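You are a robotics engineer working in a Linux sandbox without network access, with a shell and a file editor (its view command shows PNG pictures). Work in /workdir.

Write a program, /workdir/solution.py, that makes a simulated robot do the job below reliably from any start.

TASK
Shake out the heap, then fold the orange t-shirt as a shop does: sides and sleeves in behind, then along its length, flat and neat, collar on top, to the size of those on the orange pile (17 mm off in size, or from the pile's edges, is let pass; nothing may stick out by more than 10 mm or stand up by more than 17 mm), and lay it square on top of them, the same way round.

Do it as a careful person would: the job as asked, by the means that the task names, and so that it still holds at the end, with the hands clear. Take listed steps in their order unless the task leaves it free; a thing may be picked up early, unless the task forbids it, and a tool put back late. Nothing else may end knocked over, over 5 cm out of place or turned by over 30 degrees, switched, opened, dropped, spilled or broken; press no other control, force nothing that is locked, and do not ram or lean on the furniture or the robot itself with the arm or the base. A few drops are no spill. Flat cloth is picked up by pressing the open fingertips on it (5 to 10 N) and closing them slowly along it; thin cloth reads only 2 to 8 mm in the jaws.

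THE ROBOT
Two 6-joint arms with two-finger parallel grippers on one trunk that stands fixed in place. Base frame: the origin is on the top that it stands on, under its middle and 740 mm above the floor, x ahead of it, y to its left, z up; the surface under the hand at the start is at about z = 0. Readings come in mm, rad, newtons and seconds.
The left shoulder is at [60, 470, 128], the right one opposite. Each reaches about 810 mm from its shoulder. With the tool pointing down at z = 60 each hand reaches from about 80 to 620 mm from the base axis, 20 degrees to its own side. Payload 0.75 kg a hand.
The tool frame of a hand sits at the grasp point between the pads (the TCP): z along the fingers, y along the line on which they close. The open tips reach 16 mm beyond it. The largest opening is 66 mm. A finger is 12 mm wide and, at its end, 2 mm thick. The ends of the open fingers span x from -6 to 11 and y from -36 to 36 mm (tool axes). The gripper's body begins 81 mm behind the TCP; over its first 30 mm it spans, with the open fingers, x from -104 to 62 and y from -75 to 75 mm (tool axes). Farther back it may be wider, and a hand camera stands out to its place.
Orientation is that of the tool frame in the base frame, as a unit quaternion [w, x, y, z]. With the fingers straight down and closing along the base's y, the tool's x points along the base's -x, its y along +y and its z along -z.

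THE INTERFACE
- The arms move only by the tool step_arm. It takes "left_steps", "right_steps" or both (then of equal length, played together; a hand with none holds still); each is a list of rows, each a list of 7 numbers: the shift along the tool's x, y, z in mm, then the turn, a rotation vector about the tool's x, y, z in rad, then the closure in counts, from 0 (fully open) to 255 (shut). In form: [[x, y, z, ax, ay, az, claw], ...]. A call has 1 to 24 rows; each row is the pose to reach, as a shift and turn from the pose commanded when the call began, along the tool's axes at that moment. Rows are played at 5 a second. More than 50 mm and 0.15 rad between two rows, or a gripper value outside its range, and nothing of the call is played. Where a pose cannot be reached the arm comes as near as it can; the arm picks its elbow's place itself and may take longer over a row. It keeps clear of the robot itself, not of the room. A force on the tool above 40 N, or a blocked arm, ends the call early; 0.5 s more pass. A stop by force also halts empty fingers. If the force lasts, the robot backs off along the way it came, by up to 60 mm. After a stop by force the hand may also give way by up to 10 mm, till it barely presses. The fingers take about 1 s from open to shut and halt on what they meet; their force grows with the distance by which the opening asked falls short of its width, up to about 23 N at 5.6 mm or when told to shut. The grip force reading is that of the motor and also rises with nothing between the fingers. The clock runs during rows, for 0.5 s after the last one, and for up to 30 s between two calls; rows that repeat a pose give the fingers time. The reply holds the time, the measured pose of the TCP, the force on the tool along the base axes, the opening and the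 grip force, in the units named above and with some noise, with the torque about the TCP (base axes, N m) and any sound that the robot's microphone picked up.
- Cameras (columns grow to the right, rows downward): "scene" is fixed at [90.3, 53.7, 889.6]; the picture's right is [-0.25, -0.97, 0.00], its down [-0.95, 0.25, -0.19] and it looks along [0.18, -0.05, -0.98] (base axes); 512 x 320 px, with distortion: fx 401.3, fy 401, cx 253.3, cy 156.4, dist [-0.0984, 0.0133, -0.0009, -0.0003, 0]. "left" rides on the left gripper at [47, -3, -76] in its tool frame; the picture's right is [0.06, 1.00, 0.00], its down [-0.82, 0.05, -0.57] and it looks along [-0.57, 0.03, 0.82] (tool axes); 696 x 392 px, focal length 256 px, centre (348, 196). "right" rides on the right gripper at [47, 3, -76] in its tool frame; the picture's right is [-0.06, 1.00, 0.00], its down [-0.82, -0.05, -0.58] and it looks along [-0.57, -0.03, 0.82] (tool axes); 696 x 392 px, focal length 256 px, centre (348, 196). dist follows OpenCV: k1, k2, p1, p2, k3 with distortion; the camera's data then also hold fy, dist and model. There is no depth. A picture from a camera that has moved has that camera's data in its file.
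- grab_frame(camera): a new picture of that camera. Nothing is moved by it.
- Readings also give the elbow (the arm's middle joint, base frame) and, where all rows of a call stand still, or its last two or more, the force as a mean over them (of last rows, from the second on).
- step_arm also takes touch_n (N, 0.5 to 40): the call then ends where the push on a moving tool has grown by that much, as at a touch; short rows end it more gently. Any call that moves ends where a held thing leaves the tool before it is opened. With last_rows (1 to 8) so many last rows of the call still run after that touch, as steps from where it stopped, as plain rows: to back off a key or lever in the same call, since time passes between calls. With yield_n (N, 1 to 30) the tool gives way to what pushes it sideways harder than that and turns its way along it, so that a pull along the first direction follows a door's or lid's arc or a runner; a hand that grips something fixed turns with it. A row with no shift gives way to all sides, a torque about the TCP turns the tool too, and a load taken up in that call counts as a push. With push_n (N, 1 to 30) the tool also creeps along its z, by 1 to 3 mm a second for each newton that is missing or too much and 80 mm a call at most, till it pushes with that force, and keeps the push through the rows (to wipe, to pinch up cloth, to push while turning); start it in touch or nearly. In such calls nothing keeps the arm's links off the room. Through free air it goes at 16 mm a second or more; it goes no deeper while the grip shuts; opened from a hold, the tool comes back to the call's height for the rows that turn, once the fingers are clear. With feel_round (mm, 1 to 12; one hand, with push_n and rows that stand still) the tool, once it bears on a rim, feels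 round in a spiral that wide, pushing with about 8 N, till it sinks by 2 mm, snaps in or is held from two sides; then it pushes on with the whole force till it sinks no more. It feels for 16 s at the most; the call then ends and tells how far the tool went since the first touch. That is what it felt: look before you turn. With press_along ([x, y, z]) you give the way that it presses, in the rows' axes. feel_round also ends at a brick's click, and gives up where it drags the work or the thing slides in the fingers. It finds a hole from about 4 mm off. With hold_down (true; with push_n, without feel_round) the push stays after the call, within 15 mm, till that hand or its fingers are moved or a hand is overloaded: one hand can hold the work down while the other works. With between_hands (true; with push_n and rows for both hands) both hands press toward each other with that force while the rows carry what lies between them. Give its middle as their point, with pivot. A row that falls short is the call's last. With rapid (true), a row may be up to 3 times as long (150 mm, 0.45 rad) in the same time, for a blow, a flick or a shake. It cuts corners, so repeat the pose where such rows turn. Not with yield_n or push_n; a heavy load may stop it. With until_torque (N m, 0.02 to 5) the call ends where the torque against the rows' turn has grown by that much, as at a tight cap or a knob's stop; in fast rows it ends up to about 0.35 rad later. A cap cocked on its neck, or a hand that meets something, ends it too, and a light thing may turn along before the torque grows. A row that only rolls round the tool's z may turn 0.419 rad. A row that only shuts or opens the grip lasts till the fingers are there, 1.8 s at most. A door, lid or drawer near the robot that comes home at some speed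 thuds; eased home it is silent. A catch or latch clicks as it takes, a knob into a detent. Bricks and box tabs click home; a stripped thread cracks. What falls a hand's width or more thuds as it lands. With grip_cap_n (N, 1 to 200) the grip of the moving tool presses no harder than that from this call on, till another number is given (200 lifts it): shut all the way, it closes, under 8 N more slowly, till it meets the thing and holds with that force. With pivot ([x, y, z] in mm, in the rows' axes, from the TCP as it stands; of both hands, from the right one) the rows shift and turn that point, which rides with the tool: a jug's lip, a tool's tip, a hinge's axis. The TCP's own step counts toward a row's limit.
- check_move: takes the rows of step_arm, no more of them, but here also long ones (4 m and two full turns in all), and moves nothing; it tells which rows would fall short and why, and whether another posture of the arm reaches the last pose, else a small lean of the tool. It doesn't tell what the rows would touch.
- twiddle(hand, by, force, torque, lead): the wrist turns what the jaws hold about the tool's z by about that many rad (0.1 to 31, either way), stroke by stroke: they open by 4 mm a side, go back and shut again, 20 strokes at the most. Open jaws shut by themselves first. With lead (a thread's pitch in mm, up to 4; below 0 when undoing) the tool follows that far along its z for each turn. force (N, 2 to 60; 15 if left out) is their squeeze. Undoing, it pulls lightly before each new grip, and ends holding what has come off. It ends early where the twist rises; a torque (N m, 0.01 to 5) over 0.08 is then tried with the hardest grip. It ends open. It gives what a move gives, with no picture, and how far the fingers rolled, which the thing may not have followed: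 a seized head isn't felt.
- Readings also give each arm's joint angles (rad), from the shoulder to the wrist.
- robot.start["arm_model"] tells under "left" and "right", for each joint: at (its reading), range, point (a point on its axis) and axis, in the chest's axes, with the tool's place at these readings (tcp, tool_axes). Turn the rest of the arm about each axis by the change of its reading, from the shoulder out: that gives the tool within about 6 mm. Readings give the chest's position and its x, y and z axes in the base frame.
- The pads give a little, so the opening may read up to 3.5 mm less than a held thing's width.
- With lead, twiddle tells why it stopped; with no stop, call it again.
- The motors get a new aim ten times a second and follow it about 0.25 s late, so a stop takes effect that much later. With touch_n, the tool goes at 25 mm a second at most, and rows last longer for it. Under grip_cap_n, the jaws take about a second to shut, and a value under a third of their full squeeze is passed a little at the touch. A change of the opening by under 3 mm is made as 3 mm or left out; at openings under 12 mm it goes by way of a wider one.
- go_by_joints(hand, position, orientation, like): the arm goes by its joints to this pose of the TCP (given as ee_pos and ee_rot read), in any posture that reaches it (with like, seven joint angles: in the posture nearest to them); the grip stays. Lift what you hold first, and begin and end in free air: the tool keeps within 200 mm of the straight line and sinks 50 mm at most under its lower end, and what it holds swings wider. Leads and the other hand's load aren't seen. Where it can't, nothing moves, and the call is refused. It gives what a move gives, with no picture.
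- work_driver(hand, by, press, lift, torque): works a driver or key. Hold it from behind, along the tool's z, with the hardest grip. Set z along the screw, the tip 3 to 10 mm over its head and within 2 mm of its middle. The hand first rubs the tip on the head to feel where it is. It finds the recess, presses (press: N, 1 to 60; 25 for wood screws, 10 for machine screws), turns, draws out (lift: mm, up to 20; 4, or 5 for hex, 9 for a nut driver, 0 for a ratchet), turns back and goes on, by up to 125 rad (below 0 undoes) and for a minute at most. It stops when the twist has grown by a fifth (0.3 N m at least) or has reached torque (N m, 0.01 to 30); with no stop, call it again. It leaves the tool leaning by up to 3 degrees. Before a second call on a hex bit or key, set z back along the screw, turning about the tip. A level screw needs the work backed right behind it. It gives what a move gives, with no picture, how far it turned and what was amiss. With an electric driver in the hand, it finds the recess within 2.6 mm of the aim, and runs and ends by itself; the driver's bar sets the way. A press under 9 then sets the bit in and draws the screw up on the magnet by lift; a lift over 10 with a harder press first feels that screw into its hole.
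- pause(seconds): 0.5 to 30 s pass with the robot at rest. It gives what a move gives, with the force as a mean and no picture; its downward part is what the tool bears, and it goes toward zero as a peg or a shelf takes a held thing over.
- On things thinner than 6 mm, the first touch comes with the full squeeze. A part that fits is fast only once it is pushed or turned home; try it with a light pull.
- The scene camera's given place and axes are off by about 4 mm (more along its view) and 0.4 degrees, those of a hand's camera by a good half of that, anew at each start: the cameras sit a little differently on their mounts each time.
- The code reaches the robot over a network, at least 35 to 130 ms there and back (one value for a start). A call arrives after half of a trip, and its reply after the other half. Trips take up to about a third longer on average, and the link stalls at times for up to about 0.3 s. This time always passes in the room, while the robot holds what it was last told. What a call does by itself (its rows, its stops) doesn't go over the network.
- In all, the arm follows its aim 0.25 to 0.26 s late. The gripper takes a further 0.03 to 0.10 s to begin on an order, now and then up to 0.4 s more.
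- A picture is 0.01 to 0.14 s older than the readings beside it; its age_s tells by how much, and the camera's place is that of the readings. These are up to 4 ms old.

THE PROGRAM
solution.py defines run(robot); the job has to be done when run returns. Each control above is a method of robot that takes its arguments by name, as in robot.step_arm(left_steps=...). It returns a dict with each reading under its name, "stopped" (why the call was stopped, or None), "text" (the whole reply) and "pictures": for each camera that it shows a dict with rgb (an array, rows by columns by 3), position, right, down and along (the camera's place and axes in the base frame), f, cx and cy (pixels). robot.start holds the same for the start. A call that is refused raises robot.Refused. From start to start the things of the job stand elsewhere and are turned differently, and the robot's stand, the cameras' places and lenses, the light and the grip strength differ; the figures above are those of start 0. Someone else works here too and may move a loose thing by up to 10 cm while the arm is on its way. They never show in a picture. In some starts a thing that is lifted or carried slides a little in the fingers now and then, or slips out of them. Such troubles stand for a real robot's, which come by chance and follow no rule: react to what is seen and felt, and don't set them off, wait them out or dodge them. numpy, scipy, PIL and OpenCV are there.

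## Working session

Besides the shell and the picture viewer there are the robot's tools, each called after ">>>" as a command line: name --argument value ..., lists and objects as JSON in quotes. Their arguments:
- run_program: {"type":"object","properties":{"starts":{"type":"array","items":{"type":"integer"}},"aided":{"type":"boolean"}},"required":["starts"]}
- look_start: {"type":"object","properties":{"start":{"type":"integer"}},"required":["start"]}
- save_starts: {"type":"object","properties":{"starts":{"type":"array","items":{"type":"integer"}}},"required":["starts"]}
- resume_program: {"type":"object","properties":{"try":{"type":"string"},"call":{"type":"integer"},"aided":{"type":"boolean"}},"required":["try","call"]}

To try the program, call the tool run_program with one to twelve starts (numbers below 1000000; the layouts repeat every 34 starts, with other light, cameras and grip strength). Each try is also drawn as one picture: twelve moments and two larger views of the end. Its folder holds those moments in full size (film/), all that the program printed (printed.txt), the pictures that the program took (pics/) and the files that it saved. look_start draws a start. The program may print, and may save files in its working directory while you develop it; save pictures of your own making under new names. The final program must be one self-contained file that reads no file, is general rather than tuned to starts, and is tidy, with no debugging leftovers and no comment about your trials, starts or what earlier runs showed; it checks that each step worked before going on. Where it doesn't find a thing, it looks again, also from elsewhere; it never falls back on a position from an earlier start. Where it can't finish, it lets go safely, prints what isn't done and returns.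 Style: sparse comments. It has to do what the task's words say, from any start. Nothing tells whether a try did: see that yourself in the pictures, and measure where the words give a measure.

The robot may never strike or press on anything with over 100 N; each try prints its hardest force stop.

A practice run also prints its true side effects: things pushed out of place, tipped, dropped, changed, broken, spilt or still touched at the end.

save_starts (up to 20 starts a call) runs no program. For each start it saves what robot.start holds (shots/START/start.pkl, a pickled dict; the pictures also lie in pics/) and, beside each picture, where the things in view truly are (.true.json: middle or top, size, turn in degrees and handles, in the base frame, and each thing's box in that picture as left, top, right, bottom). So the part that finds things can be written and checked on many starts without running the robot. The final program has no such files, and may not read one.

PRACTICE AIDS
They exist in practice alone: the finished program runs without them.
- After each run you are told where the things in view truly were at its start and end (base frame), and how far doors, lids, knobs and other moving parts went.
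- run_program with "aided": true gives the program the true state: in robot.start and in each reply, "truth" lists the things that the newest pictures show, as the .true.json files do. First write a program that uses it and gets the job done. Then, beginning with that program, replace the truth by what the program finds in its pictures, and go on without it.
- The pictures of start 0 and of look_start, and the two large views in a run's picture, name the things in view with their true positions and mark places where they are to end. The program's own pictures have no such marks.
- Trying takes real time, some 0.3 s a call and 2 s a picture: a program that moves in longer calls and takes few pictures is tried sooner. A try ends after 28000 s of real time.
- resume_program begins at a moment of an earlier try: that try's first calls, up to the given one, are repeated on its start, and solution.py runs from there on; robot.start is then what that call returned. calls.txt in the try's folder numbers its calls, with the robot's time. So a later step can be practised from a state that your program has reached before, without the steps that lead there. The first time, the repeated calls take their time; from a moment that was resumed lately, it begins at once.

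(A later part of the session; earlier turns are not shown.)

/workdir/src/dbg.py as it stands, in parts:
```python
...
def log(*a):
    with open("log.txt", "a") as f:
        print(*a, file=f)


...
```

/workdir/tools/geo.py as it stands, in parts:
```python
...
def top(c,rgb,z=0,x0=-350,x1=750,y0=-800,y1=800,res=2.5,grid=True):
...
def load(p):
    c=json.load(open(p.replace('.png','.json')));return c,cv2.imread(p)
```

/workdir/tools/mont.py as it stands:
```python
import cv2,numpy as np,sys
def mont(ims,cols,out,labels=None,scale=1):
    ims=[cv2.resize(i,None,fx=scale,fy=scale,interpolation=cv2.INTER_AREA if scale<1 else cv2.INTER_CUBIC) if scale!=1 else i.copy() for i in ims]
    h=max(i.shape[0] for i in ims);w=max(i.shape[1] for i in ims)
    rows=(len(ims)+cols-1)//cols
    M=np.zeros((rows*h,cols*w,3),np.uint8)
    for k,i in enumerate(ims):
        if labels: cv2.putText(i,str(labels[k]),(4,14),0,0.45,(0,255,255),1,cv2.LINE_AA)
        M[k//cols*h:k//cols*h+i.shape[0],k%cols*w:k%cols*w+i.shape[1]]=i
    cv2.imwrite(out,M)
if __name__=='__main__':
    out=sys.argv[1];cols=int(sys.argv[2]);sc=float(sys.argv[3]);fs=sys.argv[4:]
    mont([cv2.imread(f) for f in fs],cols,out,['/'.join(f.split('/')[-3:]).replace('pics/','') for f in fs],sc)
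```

```bash
cd /workdir; cat tools/seq.py tools/geo.py tools/brief.py; cat tools/fake.py; ls runs/011_start298 runs/011_start298/pics; python3 tools/seq.py runs/011_start298
```

```text
import sys,glob; sys.path.insert(0,'/workdir/tools')
from geo import *; from mont import mont
# seq.py run [x0 x1 y0 y1 res cols]: all scene pictures of a run, rectified
d=sys.argv[1]; a=[float(v) for v in sys.argv[2:]] or [-150,700,-400,520,2.2,4]
tags=['start']+[l[3:].strip() for l in open(d+'/log.txt') if l.startswith('==')]
ims=[];lab=[]
for k,f in enumerate(sorted(glob.glob(d+'/pics/*_scene.png'))):
    c,im=load(f); ims.append(top(c,im,0,*a[:5])); lab.append(f.split('/')[-1][:3]+' '+(tags[k] if k<len(tags) else ''))
mont(ims[1:],int(a[5]),'/workdir/view/a.png',lab[1:])
import numpy as np,cv2,json,pickle
def project(c,P):
    P=np.asarray(P,float)-np.asarray(c['position'])
    x=P@np.asarray(c['right']);y=P@np.asarray(c['down']);z=P@np.asarray(c['along'])
    z=np.where(z<1,np.nan,z)
    x=x/z;y=y/z
    if 'dist' in c and c['dist'] is not None:
        k1,k2,p1,p2,k3=c['dist'];r2=x*x+y*y
        g=1+k1*r2+k2*r2*r2+k3*r2**3
        g=np.where(r2>1.8,np.nan,g)
        x,y=x*g+2*p1*x*y+p2*(r2+2*x*x),y*g+p1*(r2+2*y*y)+2*p2*x*y
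    return np.stack([c['f']*x+c['cx'],c.get('fy',c['f'])*y+c['cy']],-1)
def top(c,rgb,z=0,x0=-350,x1=750,y0=-800,y1=800,res=2.5,grid=True):
    xs=np.arange(x1,x0,-res);ys=np.arange(y1,y0,-res)
    X,Y=np.meshgrid(xs,ys,indexing='ij')
    uv=np.nan_to_num(project(c,np.stack([X,Y,np.full_like(X,z)],-1)),nan=-99).astype(np.float32)
    im=cv2.remap(rgb,uv[...,0],uv[...,1],cv2.INTER_CUBIC)
    if grid:
        for x in range(int(np.ceil(x0/100))*100,int(x1),100):
            for y in range(int(np.ceil(y0/100))*100,int(y1),100):
                cv2.circle(im,(int((y1-y)/res),int((x1-x)/res)),2 if x==0 or y==0 else 1,(0,255,0),-1)
    return im
def load(p):
    c=json.load(open(p.replace('.png','.json')));return c,cv2.imread(p)
import sys,re,numpy as np
# brief.py run: state at each tag
last=None;prev=None
for l in open(sys.argv[1]+'/log.txt'):
    if 'truth' in l: last=l.strip()[6:]
    elif l.startswith('[t'): prev=re.sub(r'\{.*\}','P',l.strip()); 
    elif l.startswith('=='):
        K=np.array(eval(last.split(' ')[0]),float)
        d=lambda a,b:round(np.linalg.norm(a-b))
        print(l.strip()[3:].ljust(14),last,'| hem',d(K[0],K[1]),'len',d((K[0]+K[1])/2,K[4]),'SS',d(K[2],K[3]),'HS',d(K[1],K[2]),d(K[0],K[3]))
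        if len(sys.argv)>2: print('      ',prev)
    else: print('   ',l.strip()[:170])
# kinematic stand-in to catch crashes and refused calls before a real try
import sys,pickle,json,numpy as np,importlib.util,os
from scipy.spatial.transform import Rotation as Ro
class Fake:
    class Refused(Exception):pass
    def __init__(s,n,S):
        s.S=S;s.start=pickle.load(open(f'/workdir/shots/{n}/start.pkl','rb'))
        s.start['truth']=json.load(open(f'/workdir/shots/{n}/pics/000_scene.true.json'))['things']
        s.r=dict(s.start);s.t=0
    def step_arm(s,left_steps=None,right_steps=None,**o):
        r=dict(s.r);r['text']='';n=0
        for h,st in(('left',left_steps),('right',right_steps)):
            if not st:continue
            n=len(st);assert n<=24
            p=np.array(r[h+'_ee_pos']);w,x,y,z=r[h+'_ee_rot'];R=Ro.from_quat([x,y,z,w]).as_matrix()
            pp,pR=p,R;k=3 if o.get('rapid') else 1;bad=0
            for row in st:
                q=p+R@row[:3];Q=R@Ro.from_rotvec(row[3:6]).as_matrix()
                assert np.linalg.norm(q-pp)<=50*k and Ro.from_matrix(pR.T@Q).magnitude()<=.15*k and 0<=row[6]<=255
                bad=min(bad,s.S.slack(h,q,Q))
                pp,pR=q,Q
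            if bad<0:r['text']+=f'SLACK {h} {bad:.0f}\n'
            x,y,z,w=Ro.from_matrix(Q).as_quat();r[h+'_ee_pos']=np.round(q,1).tolist();r[h+'_ee_rot']=[w,x,y,z];r[h+'_opening']=round(max(4,66*(1-row[6]/255)),1)
        s.t+=n*.2+.6;r['time']=s.t;r['text']=r['text'].strip() or 'time';s.r=r;return r
    def pause(s,seconds):
        s.t+=seconds;return s.r
    def grab_frame(s,camera):
        s.t+=.12;return {'pictures':s.start['pictures'],'truth':s.start['truth']}
if __name__=='__main__':
    os.makedirs('/tmp/fk',exist_ok=True);os.chdir('/tmp/fk')
    sp=importlib.util.spec_from_file_location('S','/workdir/solution.py');S=importlib.util.module_from_spec(sp);sp.loader.exec_module(S)
    for n in sys.argv[1:]:
        open('log.txt','w').close();f=Fake(int(n),S);S.run(f)
        L=open('log.txt').read().split('\n')
        print(n,round(f.t),[ (L[i-1][:8],l.strip()) for i,l in enumerate(L) if 'SLACK' in l or 'no reach' in l])
runs/011_start298:
calls.txt
data.jsonl
film
film.png
log.txt
pics
printed.txt
solution.py

runs/011_start298/pics:
000_left.json
000_left.png
000_right.json
000_right.png
000_scene.json
000_scene.png
009_scene.json
009_scene.png
011_scene.json
011_scene.png
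013_scene.json
013_scene.png
014_right.json
014_right.png
017_right.json
017_right.png
020_right.json
020_right.png
025_scene.json
025_scene.png
026_left.json
026_left.png
027_right.json
027_right.png
031_scene.json
031_scene.png
033_scene.json
033_scene.png
034_right.json
034_right.png
037_scene.json
037_scene.png
041_scene.json
041_scene.png
042_left.json
042_left.png
043_right.json
043_right.png
046_scene.json
046_scene.png
047_right.json
047_right.png
051_scene.json
051_scene.png
053_left.json
053_left.png
060_scene.json
060_scene.png
062_scene.json
062_scene.png
065_scene.json
065_scene.png
067_left.json
067_left.png
069_scene.json
069_scene.png
071_right.json
071_right.png
074_right.json
074_right.png
077_scene.json
077_scene.png
078_left.json
078_left.png
080_scene.json
080_scene.png
082_scene.json
082_scene.png
085_right.json
085_right.png
088_scene.json
088_scene.png
```

View /workdir/view/a.png

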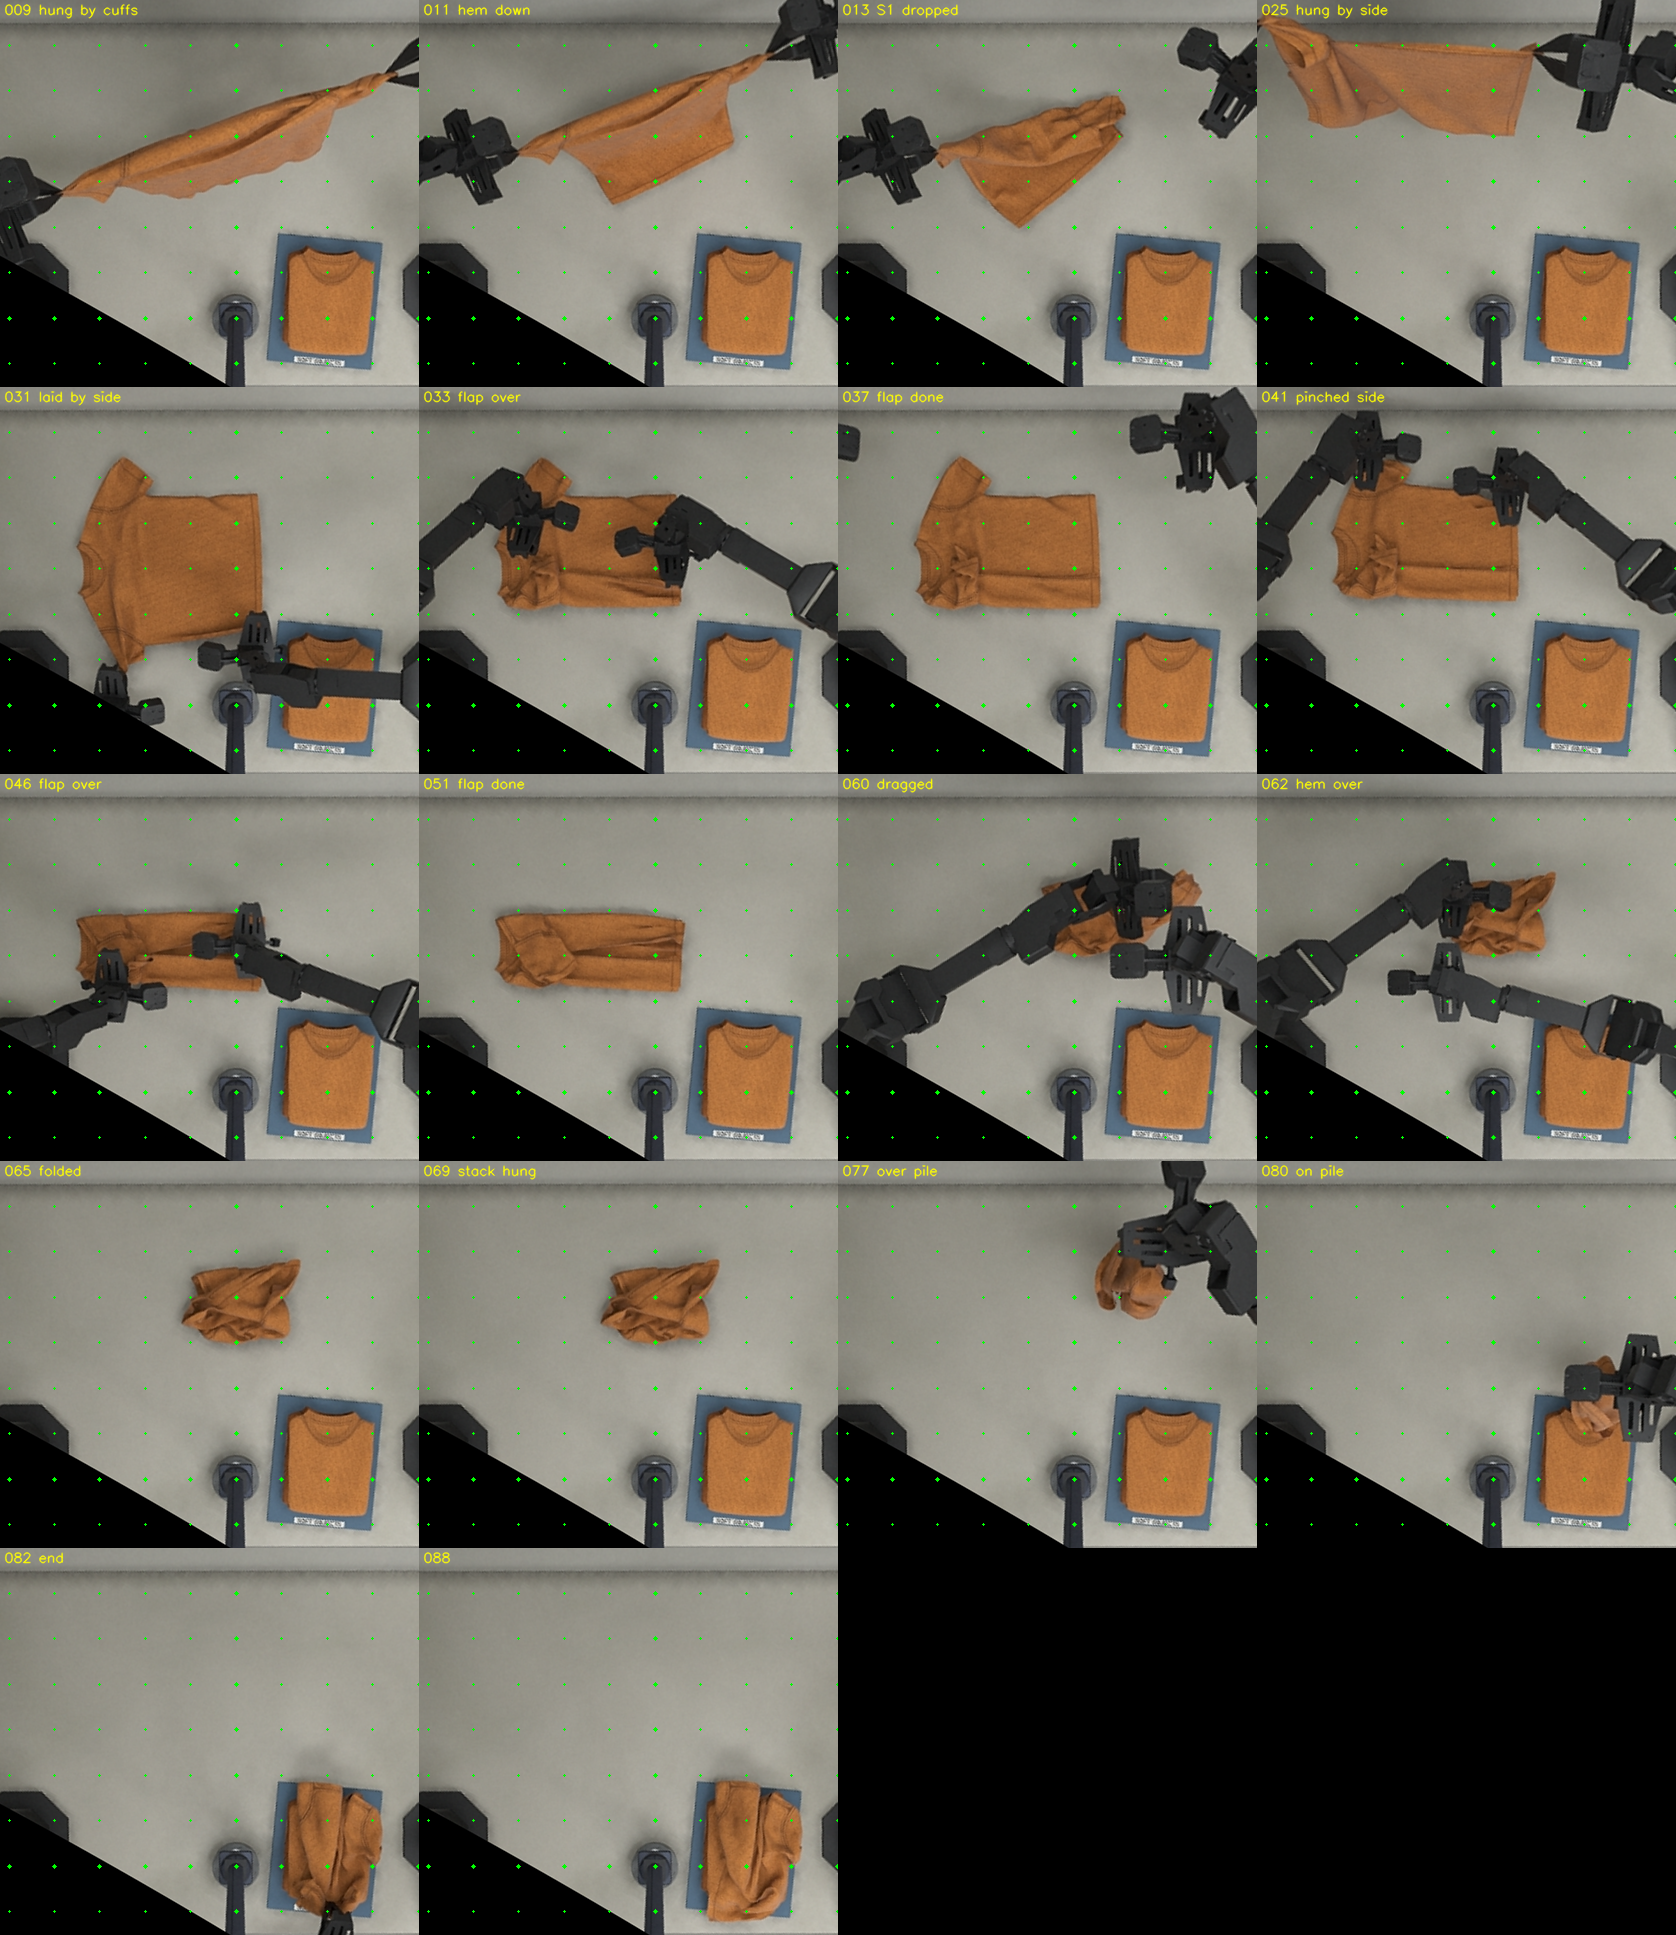

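View /workdir/start0/pics/000_scene.png

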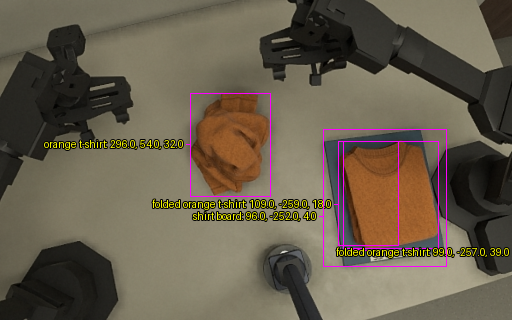

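```bash
cd /workdir; for s in 264 298 332; do echo == $s; python3 tools/brief.py runs/011_start$s | cut -c1-220; done; cat shots/0/pics/000_scene.true.json | head -c 2500
```

```text
== 264
    264 (210, 'dia', (295, 100), 'x', 0, 'dia', 'L1', 'along')
hung by cuffs  [[254,108,127],[348,-163,173],[371,-201,444],[221,227,409],[329,15,336]] open 0.18 top 458.0 | hem 291 len 193 SS 455 HS 275 308
hem down       [[250,87,2],[400,-173,2],[475,-196,245],[319,236,209],[433,25,142]] open 0.33 top 258.0 | hem 300 len 189 SS 461 HS 255 264
S1 dropped     [[205,135,2],[410,-93,2],[471,-83,8],[321,237,209],[424,146,12]] open 0.37 top 219.0 | hem 307 len 171 SS 407 HS 62 258
    ! right hand out of reach, approached as far as the arm can: row 2 (row 2: the arm is stretched; short by 13.0 mm and 0.0 rad)
hung by side   [[427,-52,468],[435,-56,167],[493,214,84],[452,245,533],[517,216,305]] open 0.16 top 542.0 | hem 301 len 284 SS 452 HS 288 305
laid by side   [[171,-49,14],[445,-26,2],[522,254,6],[79,241,9],[314,226,8]] open 0.75 top 33.0 | hem 275 len 264 SS 443 HS 290 304
    hem width 274.96363395911106 axis [-0.08364743  0.99649541]
flap over      [[246,-39,20],[445,-25,2],[520,254,6],[284,267,13],[319,227,7]] open 0.61 top 51.0 | hem 200 len 260 SS 236 HS 289 308
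flap done      [[253,-38,9],[444,-25,2],[521,255,6],[284,265,21],[331,225,11]] open 0.61 top 54.0 | hem 192 len 257 SS 238 HS 290 305
pinched side   [[264,-45,9],[431,-11,1],[518,258,17],[288,261,22],[337,224,7]] open 0.59 top 53.0 | hem 171 len 252 SS 230 HS 283 307
flap over      [[255,-47,9],[369,-27,9],[236,237,44],[287,255,25],[335,224,8]] open 0.38 top 72.0 | hem 116 len 262 SS 57 HS 298 304
flap done      [[248,-46,10],[344,-33,16],[238,214,54],[271,248,27],[332,226,7]] open 0.39 top 73.0 | hem 97 len 268 SS 55 HS 271 295
hem over       [[216,385,2],[354,348,48],[237,244,36],[268,257,27],[331,234,9]] open 0.26 top 56.0 | hem 150 len 141 SS 35 HS 157 140
folded         [[217,380,2],[335,362,19],[236,240,35],[268,254,27],[331,233,7]] open 0.28 top 55.0 | hem 121 len 149 SS 36 HS 158 138
    stack 212.83591731939123 178.97749442364594
    no reach flat right [286. 212.] -11
    pile [  36. -200.] [ 0.99756405 -0.06975647]
stack hung     [[246,269,109],[346,290,164],[277,228,254],[258,222,80],[286,245,194]] open 0.11 top 329.0 | hem 116 len 68 SS 175 HS 129 57
over pile      [[155,-217,99],[140,-161,120],[190,-209,251],[218,-274,95],[168,-186,150]] open 0.13 top 330.0 | hem 62 len 45 SS 171 HS 148 85
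on pile        [[88,-207,51],[70,-164,56],[-5,-196,83],[137,-274,41],[76,-188,63]] open 0.19 top 127.0 | hem 47 len 10 SS 167 HS 86 84
end            [[87,-207,51],[71,-164,55],[-3,-196,84],[137,-274,41],[77,-188,61]] open 0.2 top 126.0 | hem 46 len 9 SS 166 HS 86 84
== 298
    298 (210, 'strw', (310, 85), 'xz', 0, 'strw', 'L2', 'vert')
    ! stopped in row 7 (right hand): the held thing left the tool; the commanded pose is now the measured one
hung by cuffs  [[258,117,127],[342,-157,170],[369,-203,431],[223,230,410],[314,13,334]] open 0.17 top 450.0 | hem 290 len 189 SS 457 HS 266 307
hem down       [[244,91,2],[393,-170,3],[475,-196,230],[321,233,211],[414,18,132]] open 0.34 top 250.0 | hem 301 len 171 SS 456 HS 243 264
S1 dropped     [[195,120,2],[394,-109,13],[469,-93,1],[322,234,209],[392,124,9]] open 0.38 top 221.0 | hem 304 len 153 SS 414 HS 78 268
hung by side   [[392,-60,454],[373,-43,163],[434,216,72],[406,257,525],[386,298,293]] open 0.16 top 540.0 | hem 292 len 350 SS 456 HS 281 325
laid by side   [[168,-56,33],[462,-47,2],[535,255,3],[86,245,15],[295,335,2]] open 0.88 top 42.0 | hem 296 len 387 SS 449 HS 311 312
    hem width 294.1377228442486 axis [-0.03059791  0.99953177]
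flap over      [[254,-51,34],[460,-46,2],[534,255,2],[318,256,7],[295,337,2]] open 0.69 top 46.0 | hem 209 len 391 SS 216 HS 310 315
flap done      [[276,-52,11],[460,-46,2],[535,255,1],[321,252,13],[301,336,2]] open 0.69 top 47.0 | hem 184 len 391 SS 214 HS 310 307
pinched side   [[293,-52,11],[458,-42,6],[522,252,2],[344,255,17],[323,341,2]] open 0.68 top 46.0 | hem 165 len 392 SS 179 HS 301 311
flap over      [[285,-54,11],[364,-52,22],[272,242,28],[339,250,15],[322,341,2]] open 0.43 top 52.0 | hem 80 len 394 SS 69 HS 308 309
flap done      [[285,-54,11],[327,-60,21],[243,233,38],[340,251,14],[322,340,2]] open 0.43 top 46.0 | hem 44 len 398 SS 102 HS 305 310
    missed hem
dragged        [[408,-247,45],[389,-208,231],[311,-49,36],[410,-30,18],[391,59,2]] open 0.26 top 270.0 | hem 191 len 317 SS 102 HS 263 219
hem over       [[463,-130,40],[356,80,53],[313,-25,36],[409,-4,11],[387,82,2]] open 0.22 top 71.0 | hem 236 len 118 SS 101 HS 115 140
folded         [[462,-136,30],[335,115,17],[313,-26,36],[409,-4,12],[387,83,2]] open 0.24 top 70.0 | hem 282 len 97 SS 101 HS 144 143
    stack 240.7844524545058 159.9161601550012
    pile [  36. -200.] [ 0.99756405 -0.06975647]
stack hung     [[402,-168,301],[344,-59,123],[397,-81,76],[366,-103,146],[351,-118,108]] open 0.1 top 361.0 | hem 217 len 106 SS 80 HS 74 172
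over pile      [[227,-189,287],[99,-241,100],[150,-182,49],[148,-231,124],[163,-242,86]] open 0.11 top 339.0 | hem 233 len 111 SS 90 HS 93 186
on pile        [[-27,-147,88],[64,-243,51],[145,-177,51],[58,-250,61],[126,-246,60]] open 0.27 top 115.0 | hem 137 len 119 SS 114 HS 104 136
end            [[-115,-119,7],[63,-243,51],[145,-177,51],[57,-250,62],[126,-247,58]] open 0.31 top 107.0 | hem 221 len 168 SS 115 HS 105 223
== 332
    332 (110, 'strw', (310, 85), 'xz', 1, 'str', 'L1', 'roll')
hung by cuffs  [[248,107,129],[343,-167,180],[373,-197,441],[221,223,408],[325,9,330]] open 0.17 top 462.0 | hem 294 len 182 SS 448 HS 264 303
hem down       [[214,75,2],[367,-193,12],[541,-173,138],[378,255,108],[489,39,36]] open 0.53 top 160.0 | hem 309 len 223 SS 459 HS 216 266
S1 dropped     [[192,72,2],[387,-168,12],[541,-106,3],[380,255,106],[490,83,2]] open 0.59 top 120.0 | hem 309 len 240 SS 408 HS 166 282
    ! right hand out of reach, approached as far as the arm can: row 2 (row 2: the arm is stretched; short by 7.0 mm and 0.0 rad)
hung by side   [[440,-52,463],[452,-63,174],[518,207,66],[455,251,517],[499,286,279]] open 0.17 top 529.0 | hem 289 len 350 SS 457 HS 298 308
laid by side   [[174,-52,17],[449,-30,2],[530,276,5],[82,240,14],[296,344,3]] open 0.85 top 32.0 | hem 276 len 385 SS 450 HS 317 306
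flat           [[150,-56,2],[449,-30,2],[530,276,5],[79,244,11],[296,344,2]] open 0.86 top 32.0 | hem 300 len 387 SS 452 HS 317 308
    hem width 300.1283058959951 axis [-0.08662962  0.99624059]
pinched side   [[153,-52,2],[448,-29,6],[515,285,8],[91,242,13],[275,349,4]] open 0.86 top 28.0 | hem 296 len 390 SS 426 HS 321 301
flap over      [[250,-49,32],[448,-29,5],[514,285,9],[270,267,24],[277,352,2]] open 0.68 top 43.0 | hem 201 len 398 SS 245 HS 321 317
flap done      [[283,-42,17],[448,-29,4],[514,286,7],[284,266,24],[283,350,7]] open 0.68 top 37.0 | hem 166 len 394 SS 231 HS 322 308
pinched side   [[298,-42,17],[448,-23,9],[504,282,1],[295,270,26],[290,356,2]] open 0.68 top 38.0 | hem 151 len 397 SS 211 HS 310 312
flap over      [[296,-43,16],[340,-36,20],[224,253,31],[287,270,25],[290,356,2]] open 0.46 top 51.0 | hem 45 len 397 SS 66 HS 312 313
flap done      [[289,-43,16],[332,-39,20],[230,251,29],[291,271,24],[290,356,2]] open 0.46 top 47.0 | hem 43 len 398 SS 64 HS 308 314
hem over       [[249,385,57],[216,268,55],[235,249,17],[294,265,16],[288,355,2]] open 0.22 top 75.0 | hem 122 len 83 SS 61 HS 47 135
folded         [[240,393,33],[217,267,48],[234,248,17],[294,264,15],[288,355,2]] open 0.23 top 74.0 | hem 129 len 75 SS 62 HS 40 141
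    stack 216.18290708833877 171.09875208704972
    pile [  36. -200.] [ 0.99756405 -0.06975647]
stack hung     [[292,263,97],[245,239,201],[268,198,225],[319,217,227],[350,186,119]] open 0.13 top 341.0 | hem 117 len 108 SS 54 HS 53 141
over pile      [[126,-247,90],[148,-268,203],[188,-244,226],[169,-192,213],[204,-179,110]] open 0.11 top 334.0 | hem 117 len 109 SS 57 HS 52 141
on pile        [[72,-239,55],[-12,-273,51],[9,-241,84],[31,-182,81],[126,-176,59]] open 0.23 top 113.0 | hem 91 len 125 SS 63 HS 51 75
end            [[72,-239,54],[-12,-273,51],[10,-241,83],[32,-183,81],[127,-176,59]] open 0.24 top 112.0 | hem 91 len 126 SS 62 HS 50 74
{"time_s": 0.0, "things": [{"name": "orange t-shirt", "centre": [296.0, 54.0, 32.0], "corners": [[183.0, 58.0, 4.0], [388.0, -34.0, 9.0], [405.0, 55.0, 2.0], [190.0, 115.0, 3.0]], "top_z": 111.0, "own_corners": [[225.0, 17.0, 1.0], [288.0, 54.0, 1.0], [382.0, -17.0, 1.0], [214.0, 101.0, 1.0]], "lies_open": 0.21, "neck": [382.0, 68.0, 5.0], "box": [190, 93, 270, 196]}, {"name": "folded orange t-shirt", "centre": [99.0, -257.0, 39.0], "size": [189.0, 229.0, 21.0], "yaw": -95.0, "tilt": 0, "foot_top_z": [29.0, 50.0], "box": [343, 141, 438, 248]}, {"name": "folded orange t-shirt", "centre": [109.0, -259.0, 18.0], "size": [189.0, 229.0, 21.0], "yaw": -98.0, "tilt": 0, "foot_top_z": [6.0, 30.0], "box": [338, 141, 398, 245]}, {"name": "shirt board", "centre": [96.0, -252.0, 4.0], "size": [230.0, 280.0, 8.0], "yaw": -97.0, "tilt": 0, "foot_top_z": [0.0, 8.0], "box": [323, 129, 446, 266]}]}
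```

```bash
cd /workdir; ls runs/011_start264/pics runs/011_start264/film; python3 - <<'E'
import sys,glob; sys.path.insert(0,'tools')
import cv2
from mont import mont
fs=sorted(glob.glob('runs/011_start264/pics/*_left.png')+glob.glob('runs/011_start264/pics/*_right.png'))[2:]
mont([cv2.imread(f) for f in fs],3,'view/a.png',[f.split('/')[-1] for f in fs])
E
```

```text
runs/011_start264/film:
00_0s.png
01_19s.png
02_25s.png
03_44s.png
04_53s.png
05_63s.png
06_73s.png
07_83s.png
08_97s.png
09_111s.png
10_117s.png
11_126s.png

runs/011_start264/pics:
000_left.json
000_left.png
000_right.json
000_right.png
000_scene.json
000_scene.png
008_scene.json
008_scene.png
010_scene.json
010_scene.png
012_scene.json
012_scene.png
013_right.json
013_right.png
016_right.json
016_right.png
019_right.json
019_right.png
024_scene.json
024_scene.png
025_left.json
025_left.png
026_right.json
026_right.png
030_scene.json
030_scene.png
032_scene.json
032_scene.png
033_right.json
033_right.png
036_scene.json
036_scene.png
040_scene.json
040_scene.png
041_left.json
041_left.png
042_right.json
042_right.png
045_scene.json
045_scene.png
046_right.json
046_right.png
049_scene.json
049_scene.png
051_left.json
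051_left.png
055_left.json
055_left.png
059_scene.json
059_scene.png
062_scene.json
062_scene.png
064_left.json
064_left.png
067_scene.json
067_scene.png
069_right.json
069_right.png
072_right.json
072_right.png
075_scene.json
075_scene.png
076_left.json
076_left.png
078_scene.json
078_scene.png
080_scene.json
080_scene.png
084_right.json
084_right.png
086_scene.json
086_scene.png
```

View /workdir/view/a.png

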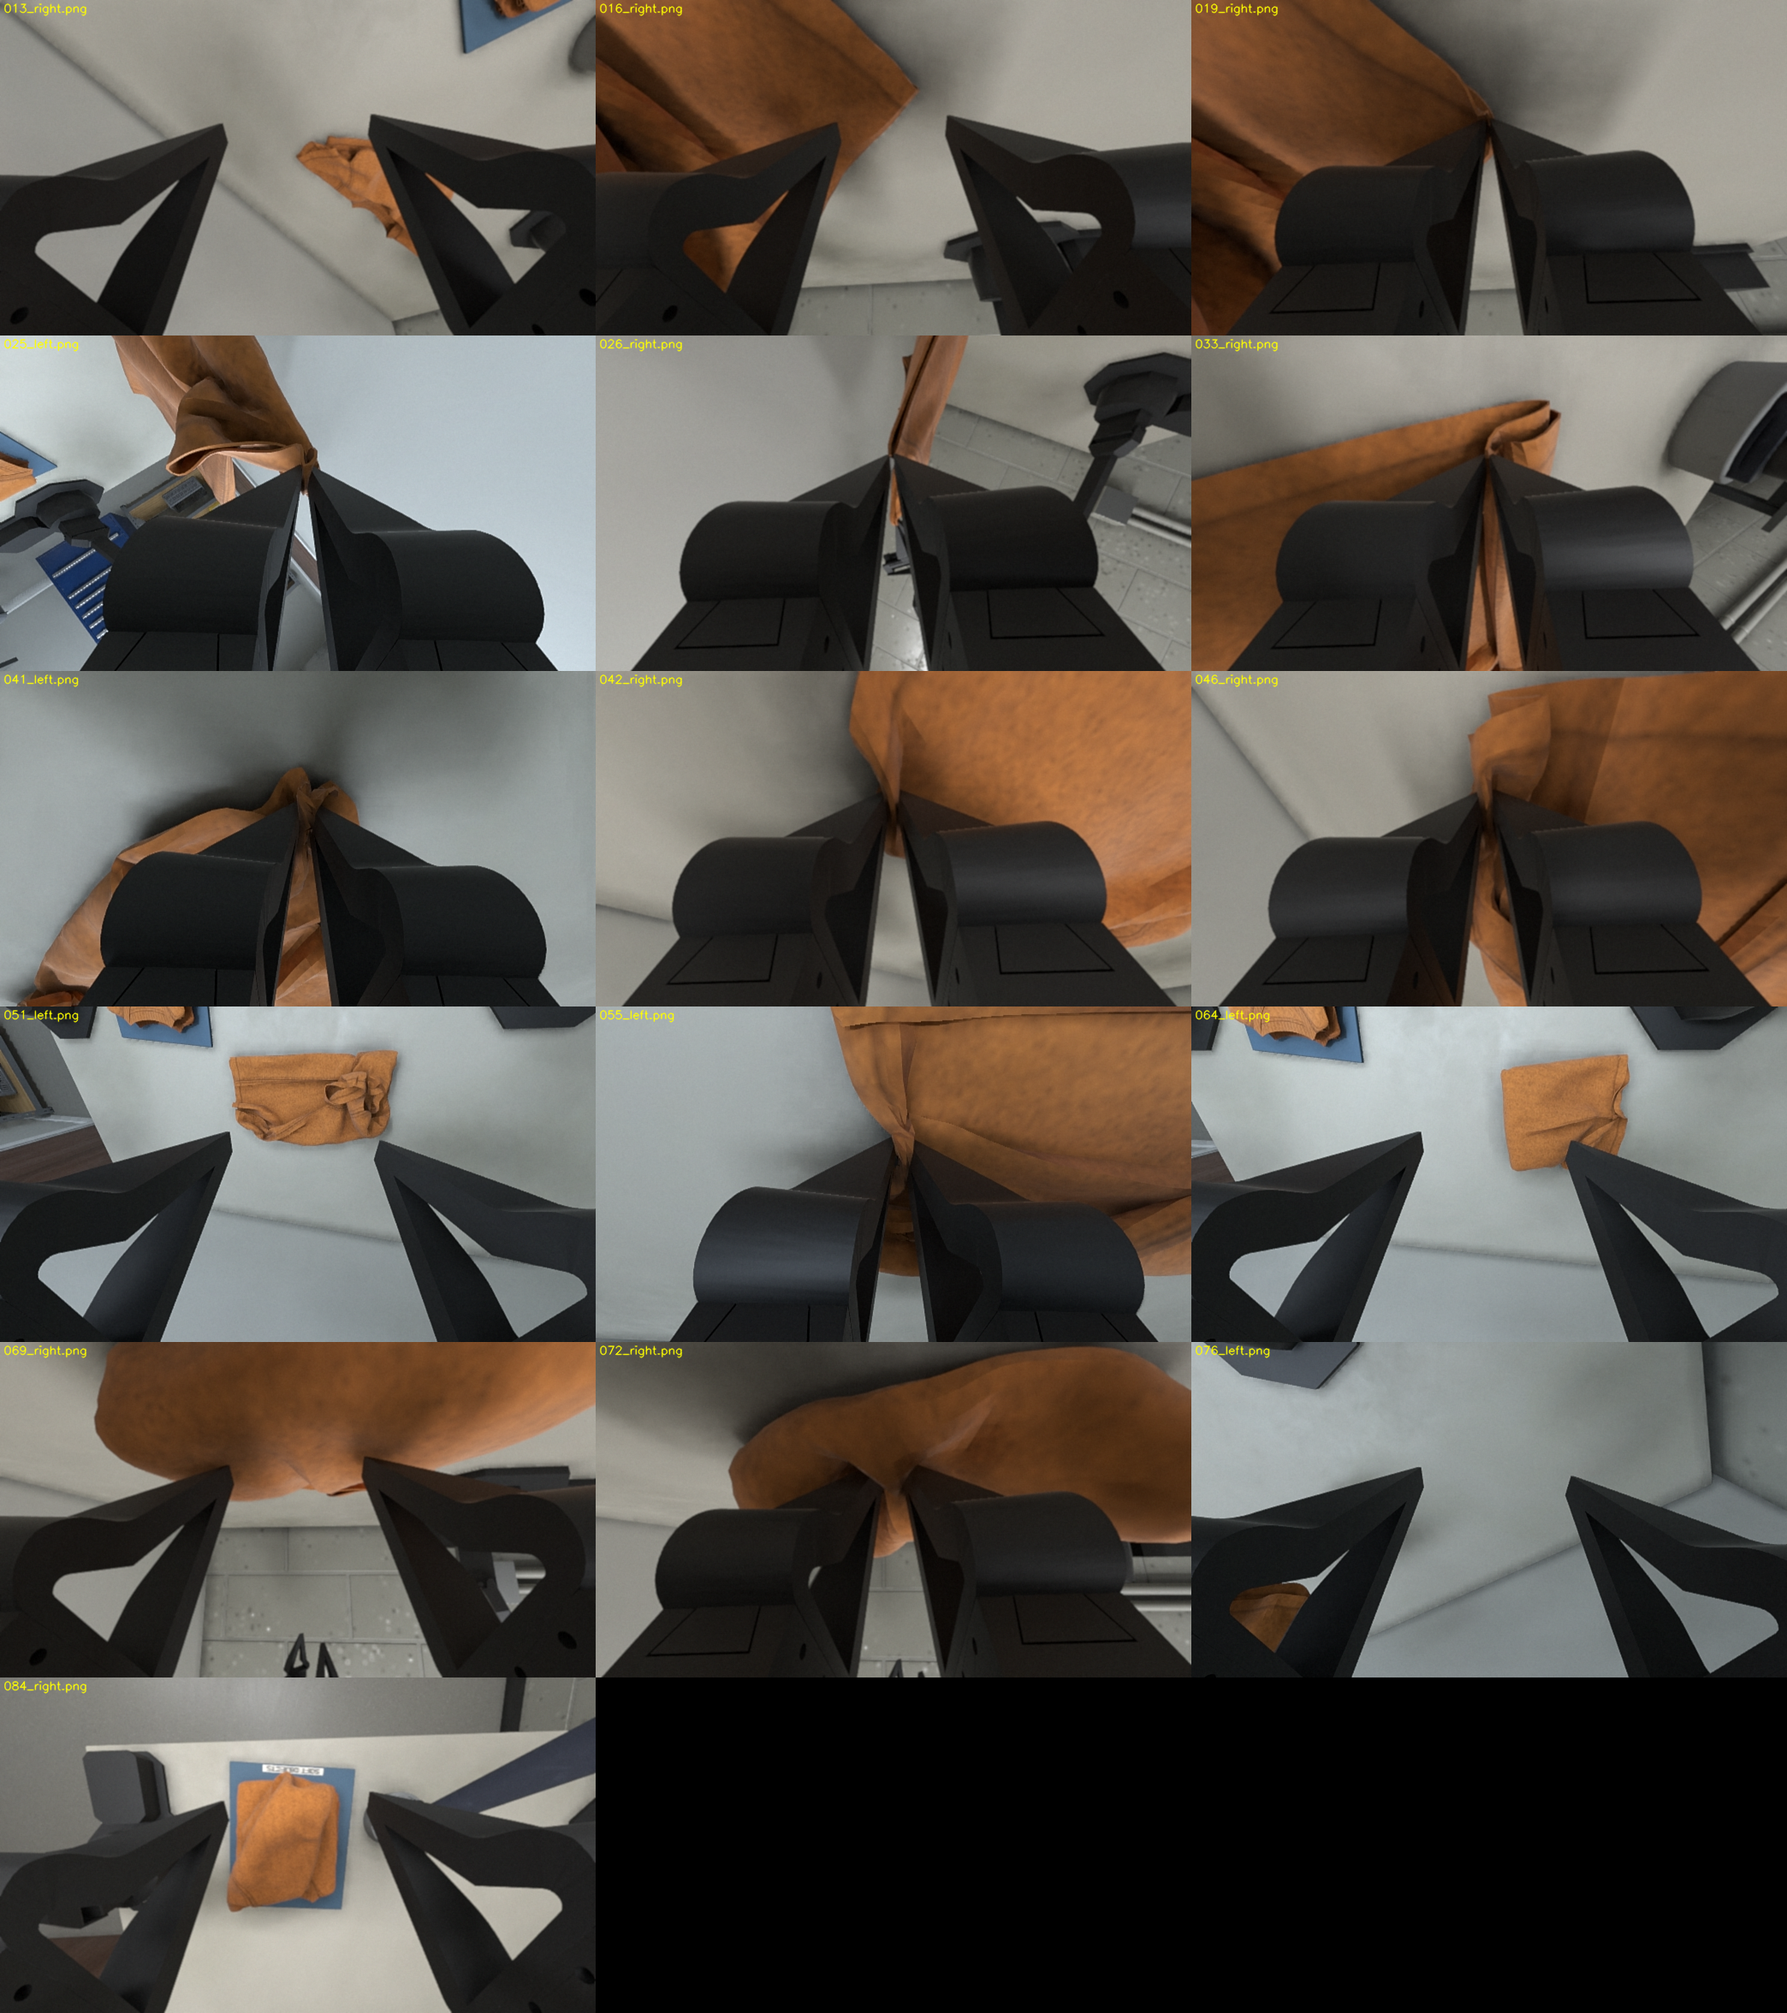

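```bash
cd /workdir; for s in 60 94 128 162 196 230 264 298 332 366 400 434; do head -1 runs/011_start$s/log.txt; grep -A3 push_n runs/011_start$s/log.txt | grep '^\[t' | sed -E "s/\{[^}]*\}/P/; s/ r=[0-9]+//; s/ F\[[^]]*\]//g" | awk '{print "    "$0}' | grep -v ' P ' | cut -c1-130; done
```

```text
60 (110, 'str', (295, 100), 'z', 0, 'str', 'L1', 'roll')
    [t=13.6] 2r  | l [251,279,79] e[-1,1,-5] op 3.2 | r [309,63,71] e[0,-3,-12] op 6.4
    [t=34.9] 2r  | r [201,73,52] e[2,-5,-9] op 0.0
94 (110, 'in', (295, 100), 'x', 0, 'in', 'L1', 'along')
    [t=13.8] 2r  | l [251,279,79] e[-2,3,-5] op 3.0 | r [309,63,72] e[-1,-1,-11] op 6.8
    [t=40.7] 2r  | r [216,62,52] e[-2,-5,-11] op 0.0
128 (110, 'dia', (325, 70), 'z', 0, 'dia', 'L2', 'roll')
    [t=14.0] 2r  | l [251,279,79] e[-3,5,-5] op 2.7 | r [309,63,71] e[0,-4,-15] op 4.7
    [t=36.2] 2r  | r [206,72,52] e[2,-5,-8] op 0.0
162 (110, 'alo', (325, 70), 'x', 0, 'strw', 'L3', 'roll')
    [t=10.2] 2r  | l [251,279,79] e[0,4,-6] op 2.6 | r [309,63,70] e[0,-5,-10] op 5.0
    [t=33.7] 2r  | r [218,78,51] e[2,-3,-5] op 0.0
196 (210, 'str', (325, 70), 'x', 0, 'str', 'L2', 'vert')
    [t=9.1] 2r  | l [251,279,79] e[-1,3,-7] op 2.7 | r [309,63,70] e[-2,-4,-12] op 5.0
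    [t=34.5] 2r  | r [213,118,53] e[1,-4,-12] op 2.2
    [t=66.0] 1r  | l [522,262,33] e[-4,3,-7] op 2.9 | r [450,-19,29] e[-2,-2,1] op 3.4
    [t=85.2] 3r  | l [384,-18,14] e[1,-2,12] op 3.1 | r [244,-36,7] e[2,3,8] op 2.2
    [t=111.8] 2r  | r [316,-105,61] e[-3,-1,-9] op 8.3
230 (210, 'in', (325, 70), 'z', 0, 'in', 'L1', 'roll')
    [t=9.0] 2r  | l [251,279,79] e[-2,5,-3] op 2.6 | r [309,63,70] e[0,-3,-9] op 4.4
    [t=30.5] 2r  | r [227,110,52] e[0,-8,-16] op 0.0
264 (210, 'dia', (295, 100), 'x', 0, 'dia', 'L1', 'along')
    [t=14.6] 2r  | l [251,279,79] e[-1,4,-4] op 3.1 | r [309,63,71] e[-1,-4,-10] op 4.7
    [t=39.3] 2r  | r [222,129,51] e[1,-7,-12] op 2.0
    [t=64.0] 1r  | l [505,252,33] e[-4,4,-9] op 3.1 | r [430,-15,29] e[9,2,0] op 3.9
    [t=83.3] 1r  | l [307,-30,38] e[1,6,-3] op 3.9
    [t=109.0] 2r  | r [285,202,53] e[7,2,-16] op 7.4
298 (210, 'strw', (310, 85), 'xz', 0, 'strw', 'L2', 'vert')
    [t=8.0] 3r  | l [256,277,17] e[0,-1,2] op 2.5 | r [308,60,-1] e[2,2,12] op 6.2
    [t=30.8] 2r  | r [211,118,55] e[-1,-1,-15] op 1.8
    [t=74.1] 1r  | l [519,257,33] e[-5,-1,-5] op 3.1 | r [448,-32,29] e[-5,5,-3] op 2.4
    [t=97.8] 1r  | l [385,-32,38] e[-6,4,-14] op 1.4 | r [245,-46,30] e[-4,-1,-8] op 0.0
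    [t=127.8] 2r  | r [389,-112,60] e[-5,1,-10] op 4.4
332 (110, 'strw', (310, 85), 'xz', 1, 'str', 'L1', 'roll')
    [t=9.4] 2r  | l [251,279,79] e[-4,4,-5] op 2.5 | r [309,63,70] e[-2,-4,-13] op 5.0
    [t=30.9] 2r  | r [212,73,55] e[0,-6,-12] op 1.6
    [t=67.8] 1r  | l [91,245,37] e[0,7,-3] op 5.9 | r [157,-41,28] e[6,-3,-7] op 3.1
    [t=86.6] 1r  | l [502,285,33] e[-6,2,-8] op 2.5 | r [439,-19,29] e[4,3,-5] op 1.8
    [t=109.7] 1r  | l [299,-33,38] e[-4,5,-2] op 3.2
    [t=132.3] 2r  | r [290,191,48] e[7,0,-16] op 4.8
366 (110, 'in', (310, 85), 'z', 1, 'in', 'L3', 'roll')
    [t=11.0] 2r  | l [251,279,79] e[-2,3,-6] op 2.6 | r [309,63,70] e[-3,-4,-9] op 4.6
    [t=32.1] 2r  | r [212,68,52] e[-2,-9,-9] op 0.0
400 (160, 'dia', (310, 85), 'xz', 1, 'dia', 'L2', 'roll')
    [t=18.5] 2r  | l [251,279,79] e[-2,3,-5] op 2.6 | r [309,63,71] e[0,-3,-12] op 4.6
    [t=38.9] 2r  | r [210,88,56] e[2,-5,-7] op 0.0
434 (160, 'str', (310, 85), '', 1, 'strw', 'L1', 'roll')
    [t=9.1] 3r  | l [255,277,16] e[1,0,3] op 2.7 | r [309,61,-1] e[1,1,11] op 4.8
    [t=29.9] 2r  | r [203,92,52] e[1,-4,-7] op 0.0
```

```bash
cd /workdir; python3 - <<'E'
import sys,glob; sys.path.insert(0,'tools')
from geo import *; from mont import mont
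ims=[];lab=[]
for s in (60,94,128,162,196,230,264,298,332,366,400,434):
    d=f'runs/011_start{s}'
    tags=['start']+[l[3:].strip() for l in open(d+'/log.txt') if l.startswith('==')]
    fs=sorted(glob.glob(d+'/pics/*_scene.png'))
    for t in ('laid by side',):
        if t in tags:
            c,im=load(fs[tags.index(t)]); ims.append(top(c,im,0,30,620,-130,420,1.8)); lab.append(str(s))
mont(ims,4,'view/a.png',lab)
E
```

```text
(no output)
```

View /workdir/view/a.png

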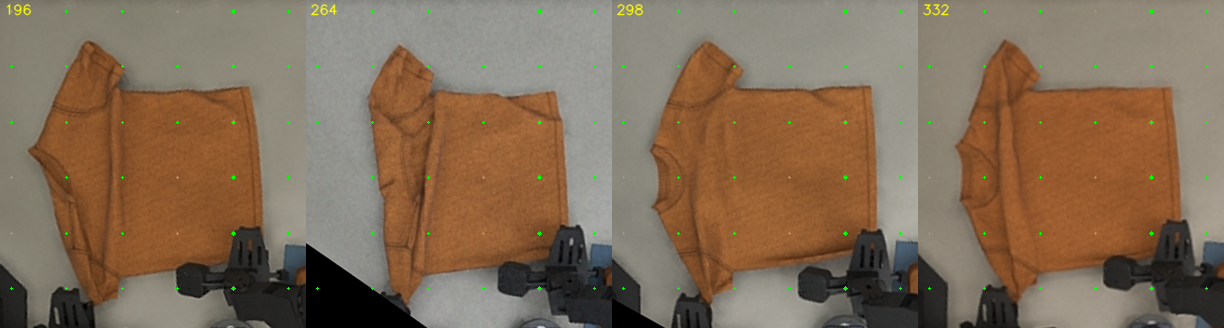

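```bash
cd /workdir; python3 - <<'E'
import sys,glob; sys.path.insert(0,'tools')
import cv2
from mont import mont
ims=[];lab=[]
for s in (94,230,366,162):
    fs=sorted(glob.glob(f'runs/011_start{s}/pics/*_right.png'))[2:4]
    for f in fs: ims.append(cv2.imread(f)[30:230,170:530]); lab.append(f'{s} '+f.split('/')[-1])
mont(ims,4,'view/a.png',lab)
E
grep -B2 -A2 push_n runs/011_start230/log.txt | grep -v truth | cut -c1-250; grep -B3 -A3 push_n runs/011_start94/log.txt | tail -8 | cut -c1-250
```

```text
[t=4.2 r=10] 18r  | l [251,279,24] e[3,0,5] op 46.2 F[-1,-1,4] | r [309,63,18] e[3,-3,3] op 45.1 F[0,3,4]
[t=8.0 r=91] 11r {'push_n': 6,'press_along': [0.29552020666133944,-9.926815623979025e-18,0.9553364891256062]} | l [251,279,24] e[5,-2,-5] op 3.0 F[-2,-2,10] | r [309,63,18] e[1,-1,-8] op 4.4 F[-2,-1,10]
[t=9.0 r=118] 2r  | l [251,279,79] e[-2,5,-3] op 2.6 F[-1,0,-4] | r [309,63,70] e[0,-3,-9] op 4.4 F[0,1,-3]
--
[t=24.6 r=482] 7r  | r [227,110,18] e[1,-2,23] op 35.9 F[0,2,4]
[t=29.4 r=580] 11r {'push_n': 6,'press_along': [0.19866933079506105,1.2309791312267599e-17,0.9800665778412416]} | r [227,110,18] e[2,0,-5] op 0.0 F[1,1,10]
[t=30.5 r=606] 2r  | r [227,110,52] e[0,-8,-16] op 0.0 F[1,1,-4]
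--
    truth [[191,70,2],[384,-164,13],[532,-112,2],[382,261,114],[444,81,2]] open 0.58 top 122.0
[t=30.0 r=784] 6r  | r [216,62,19] e[-1,0,21] op 35.9 F[1,2,3]
    truth [[191,70,2],[384,-164,13],[532,-112,2],[382,261,114],[444,81,2]] open 0.58 top 123.0
[t=39.5 r=896] 11r {'push_n': 6,'press_along': [-1.1966716266139847e-16,1.8129478619323517e-18,1.0]} | r [216,62,19] e[0,1,-7] op 0.0 F[-2,-2,9]
    truth [[192,70,1],[384,-164,13],[532,-112,2],[383,261,114],[444,81,2]] open 0.58 top 123.0
[t=40.7 r=912] 2r  | r [216,62,52] e[-2,-5,-11] op 0.0 F[0,0,-3]
    truth [[190,68,2],[384,-164,13],[532,-112,2],[383,261,114],[444,81,2]] open 0.58 top 123.0
```

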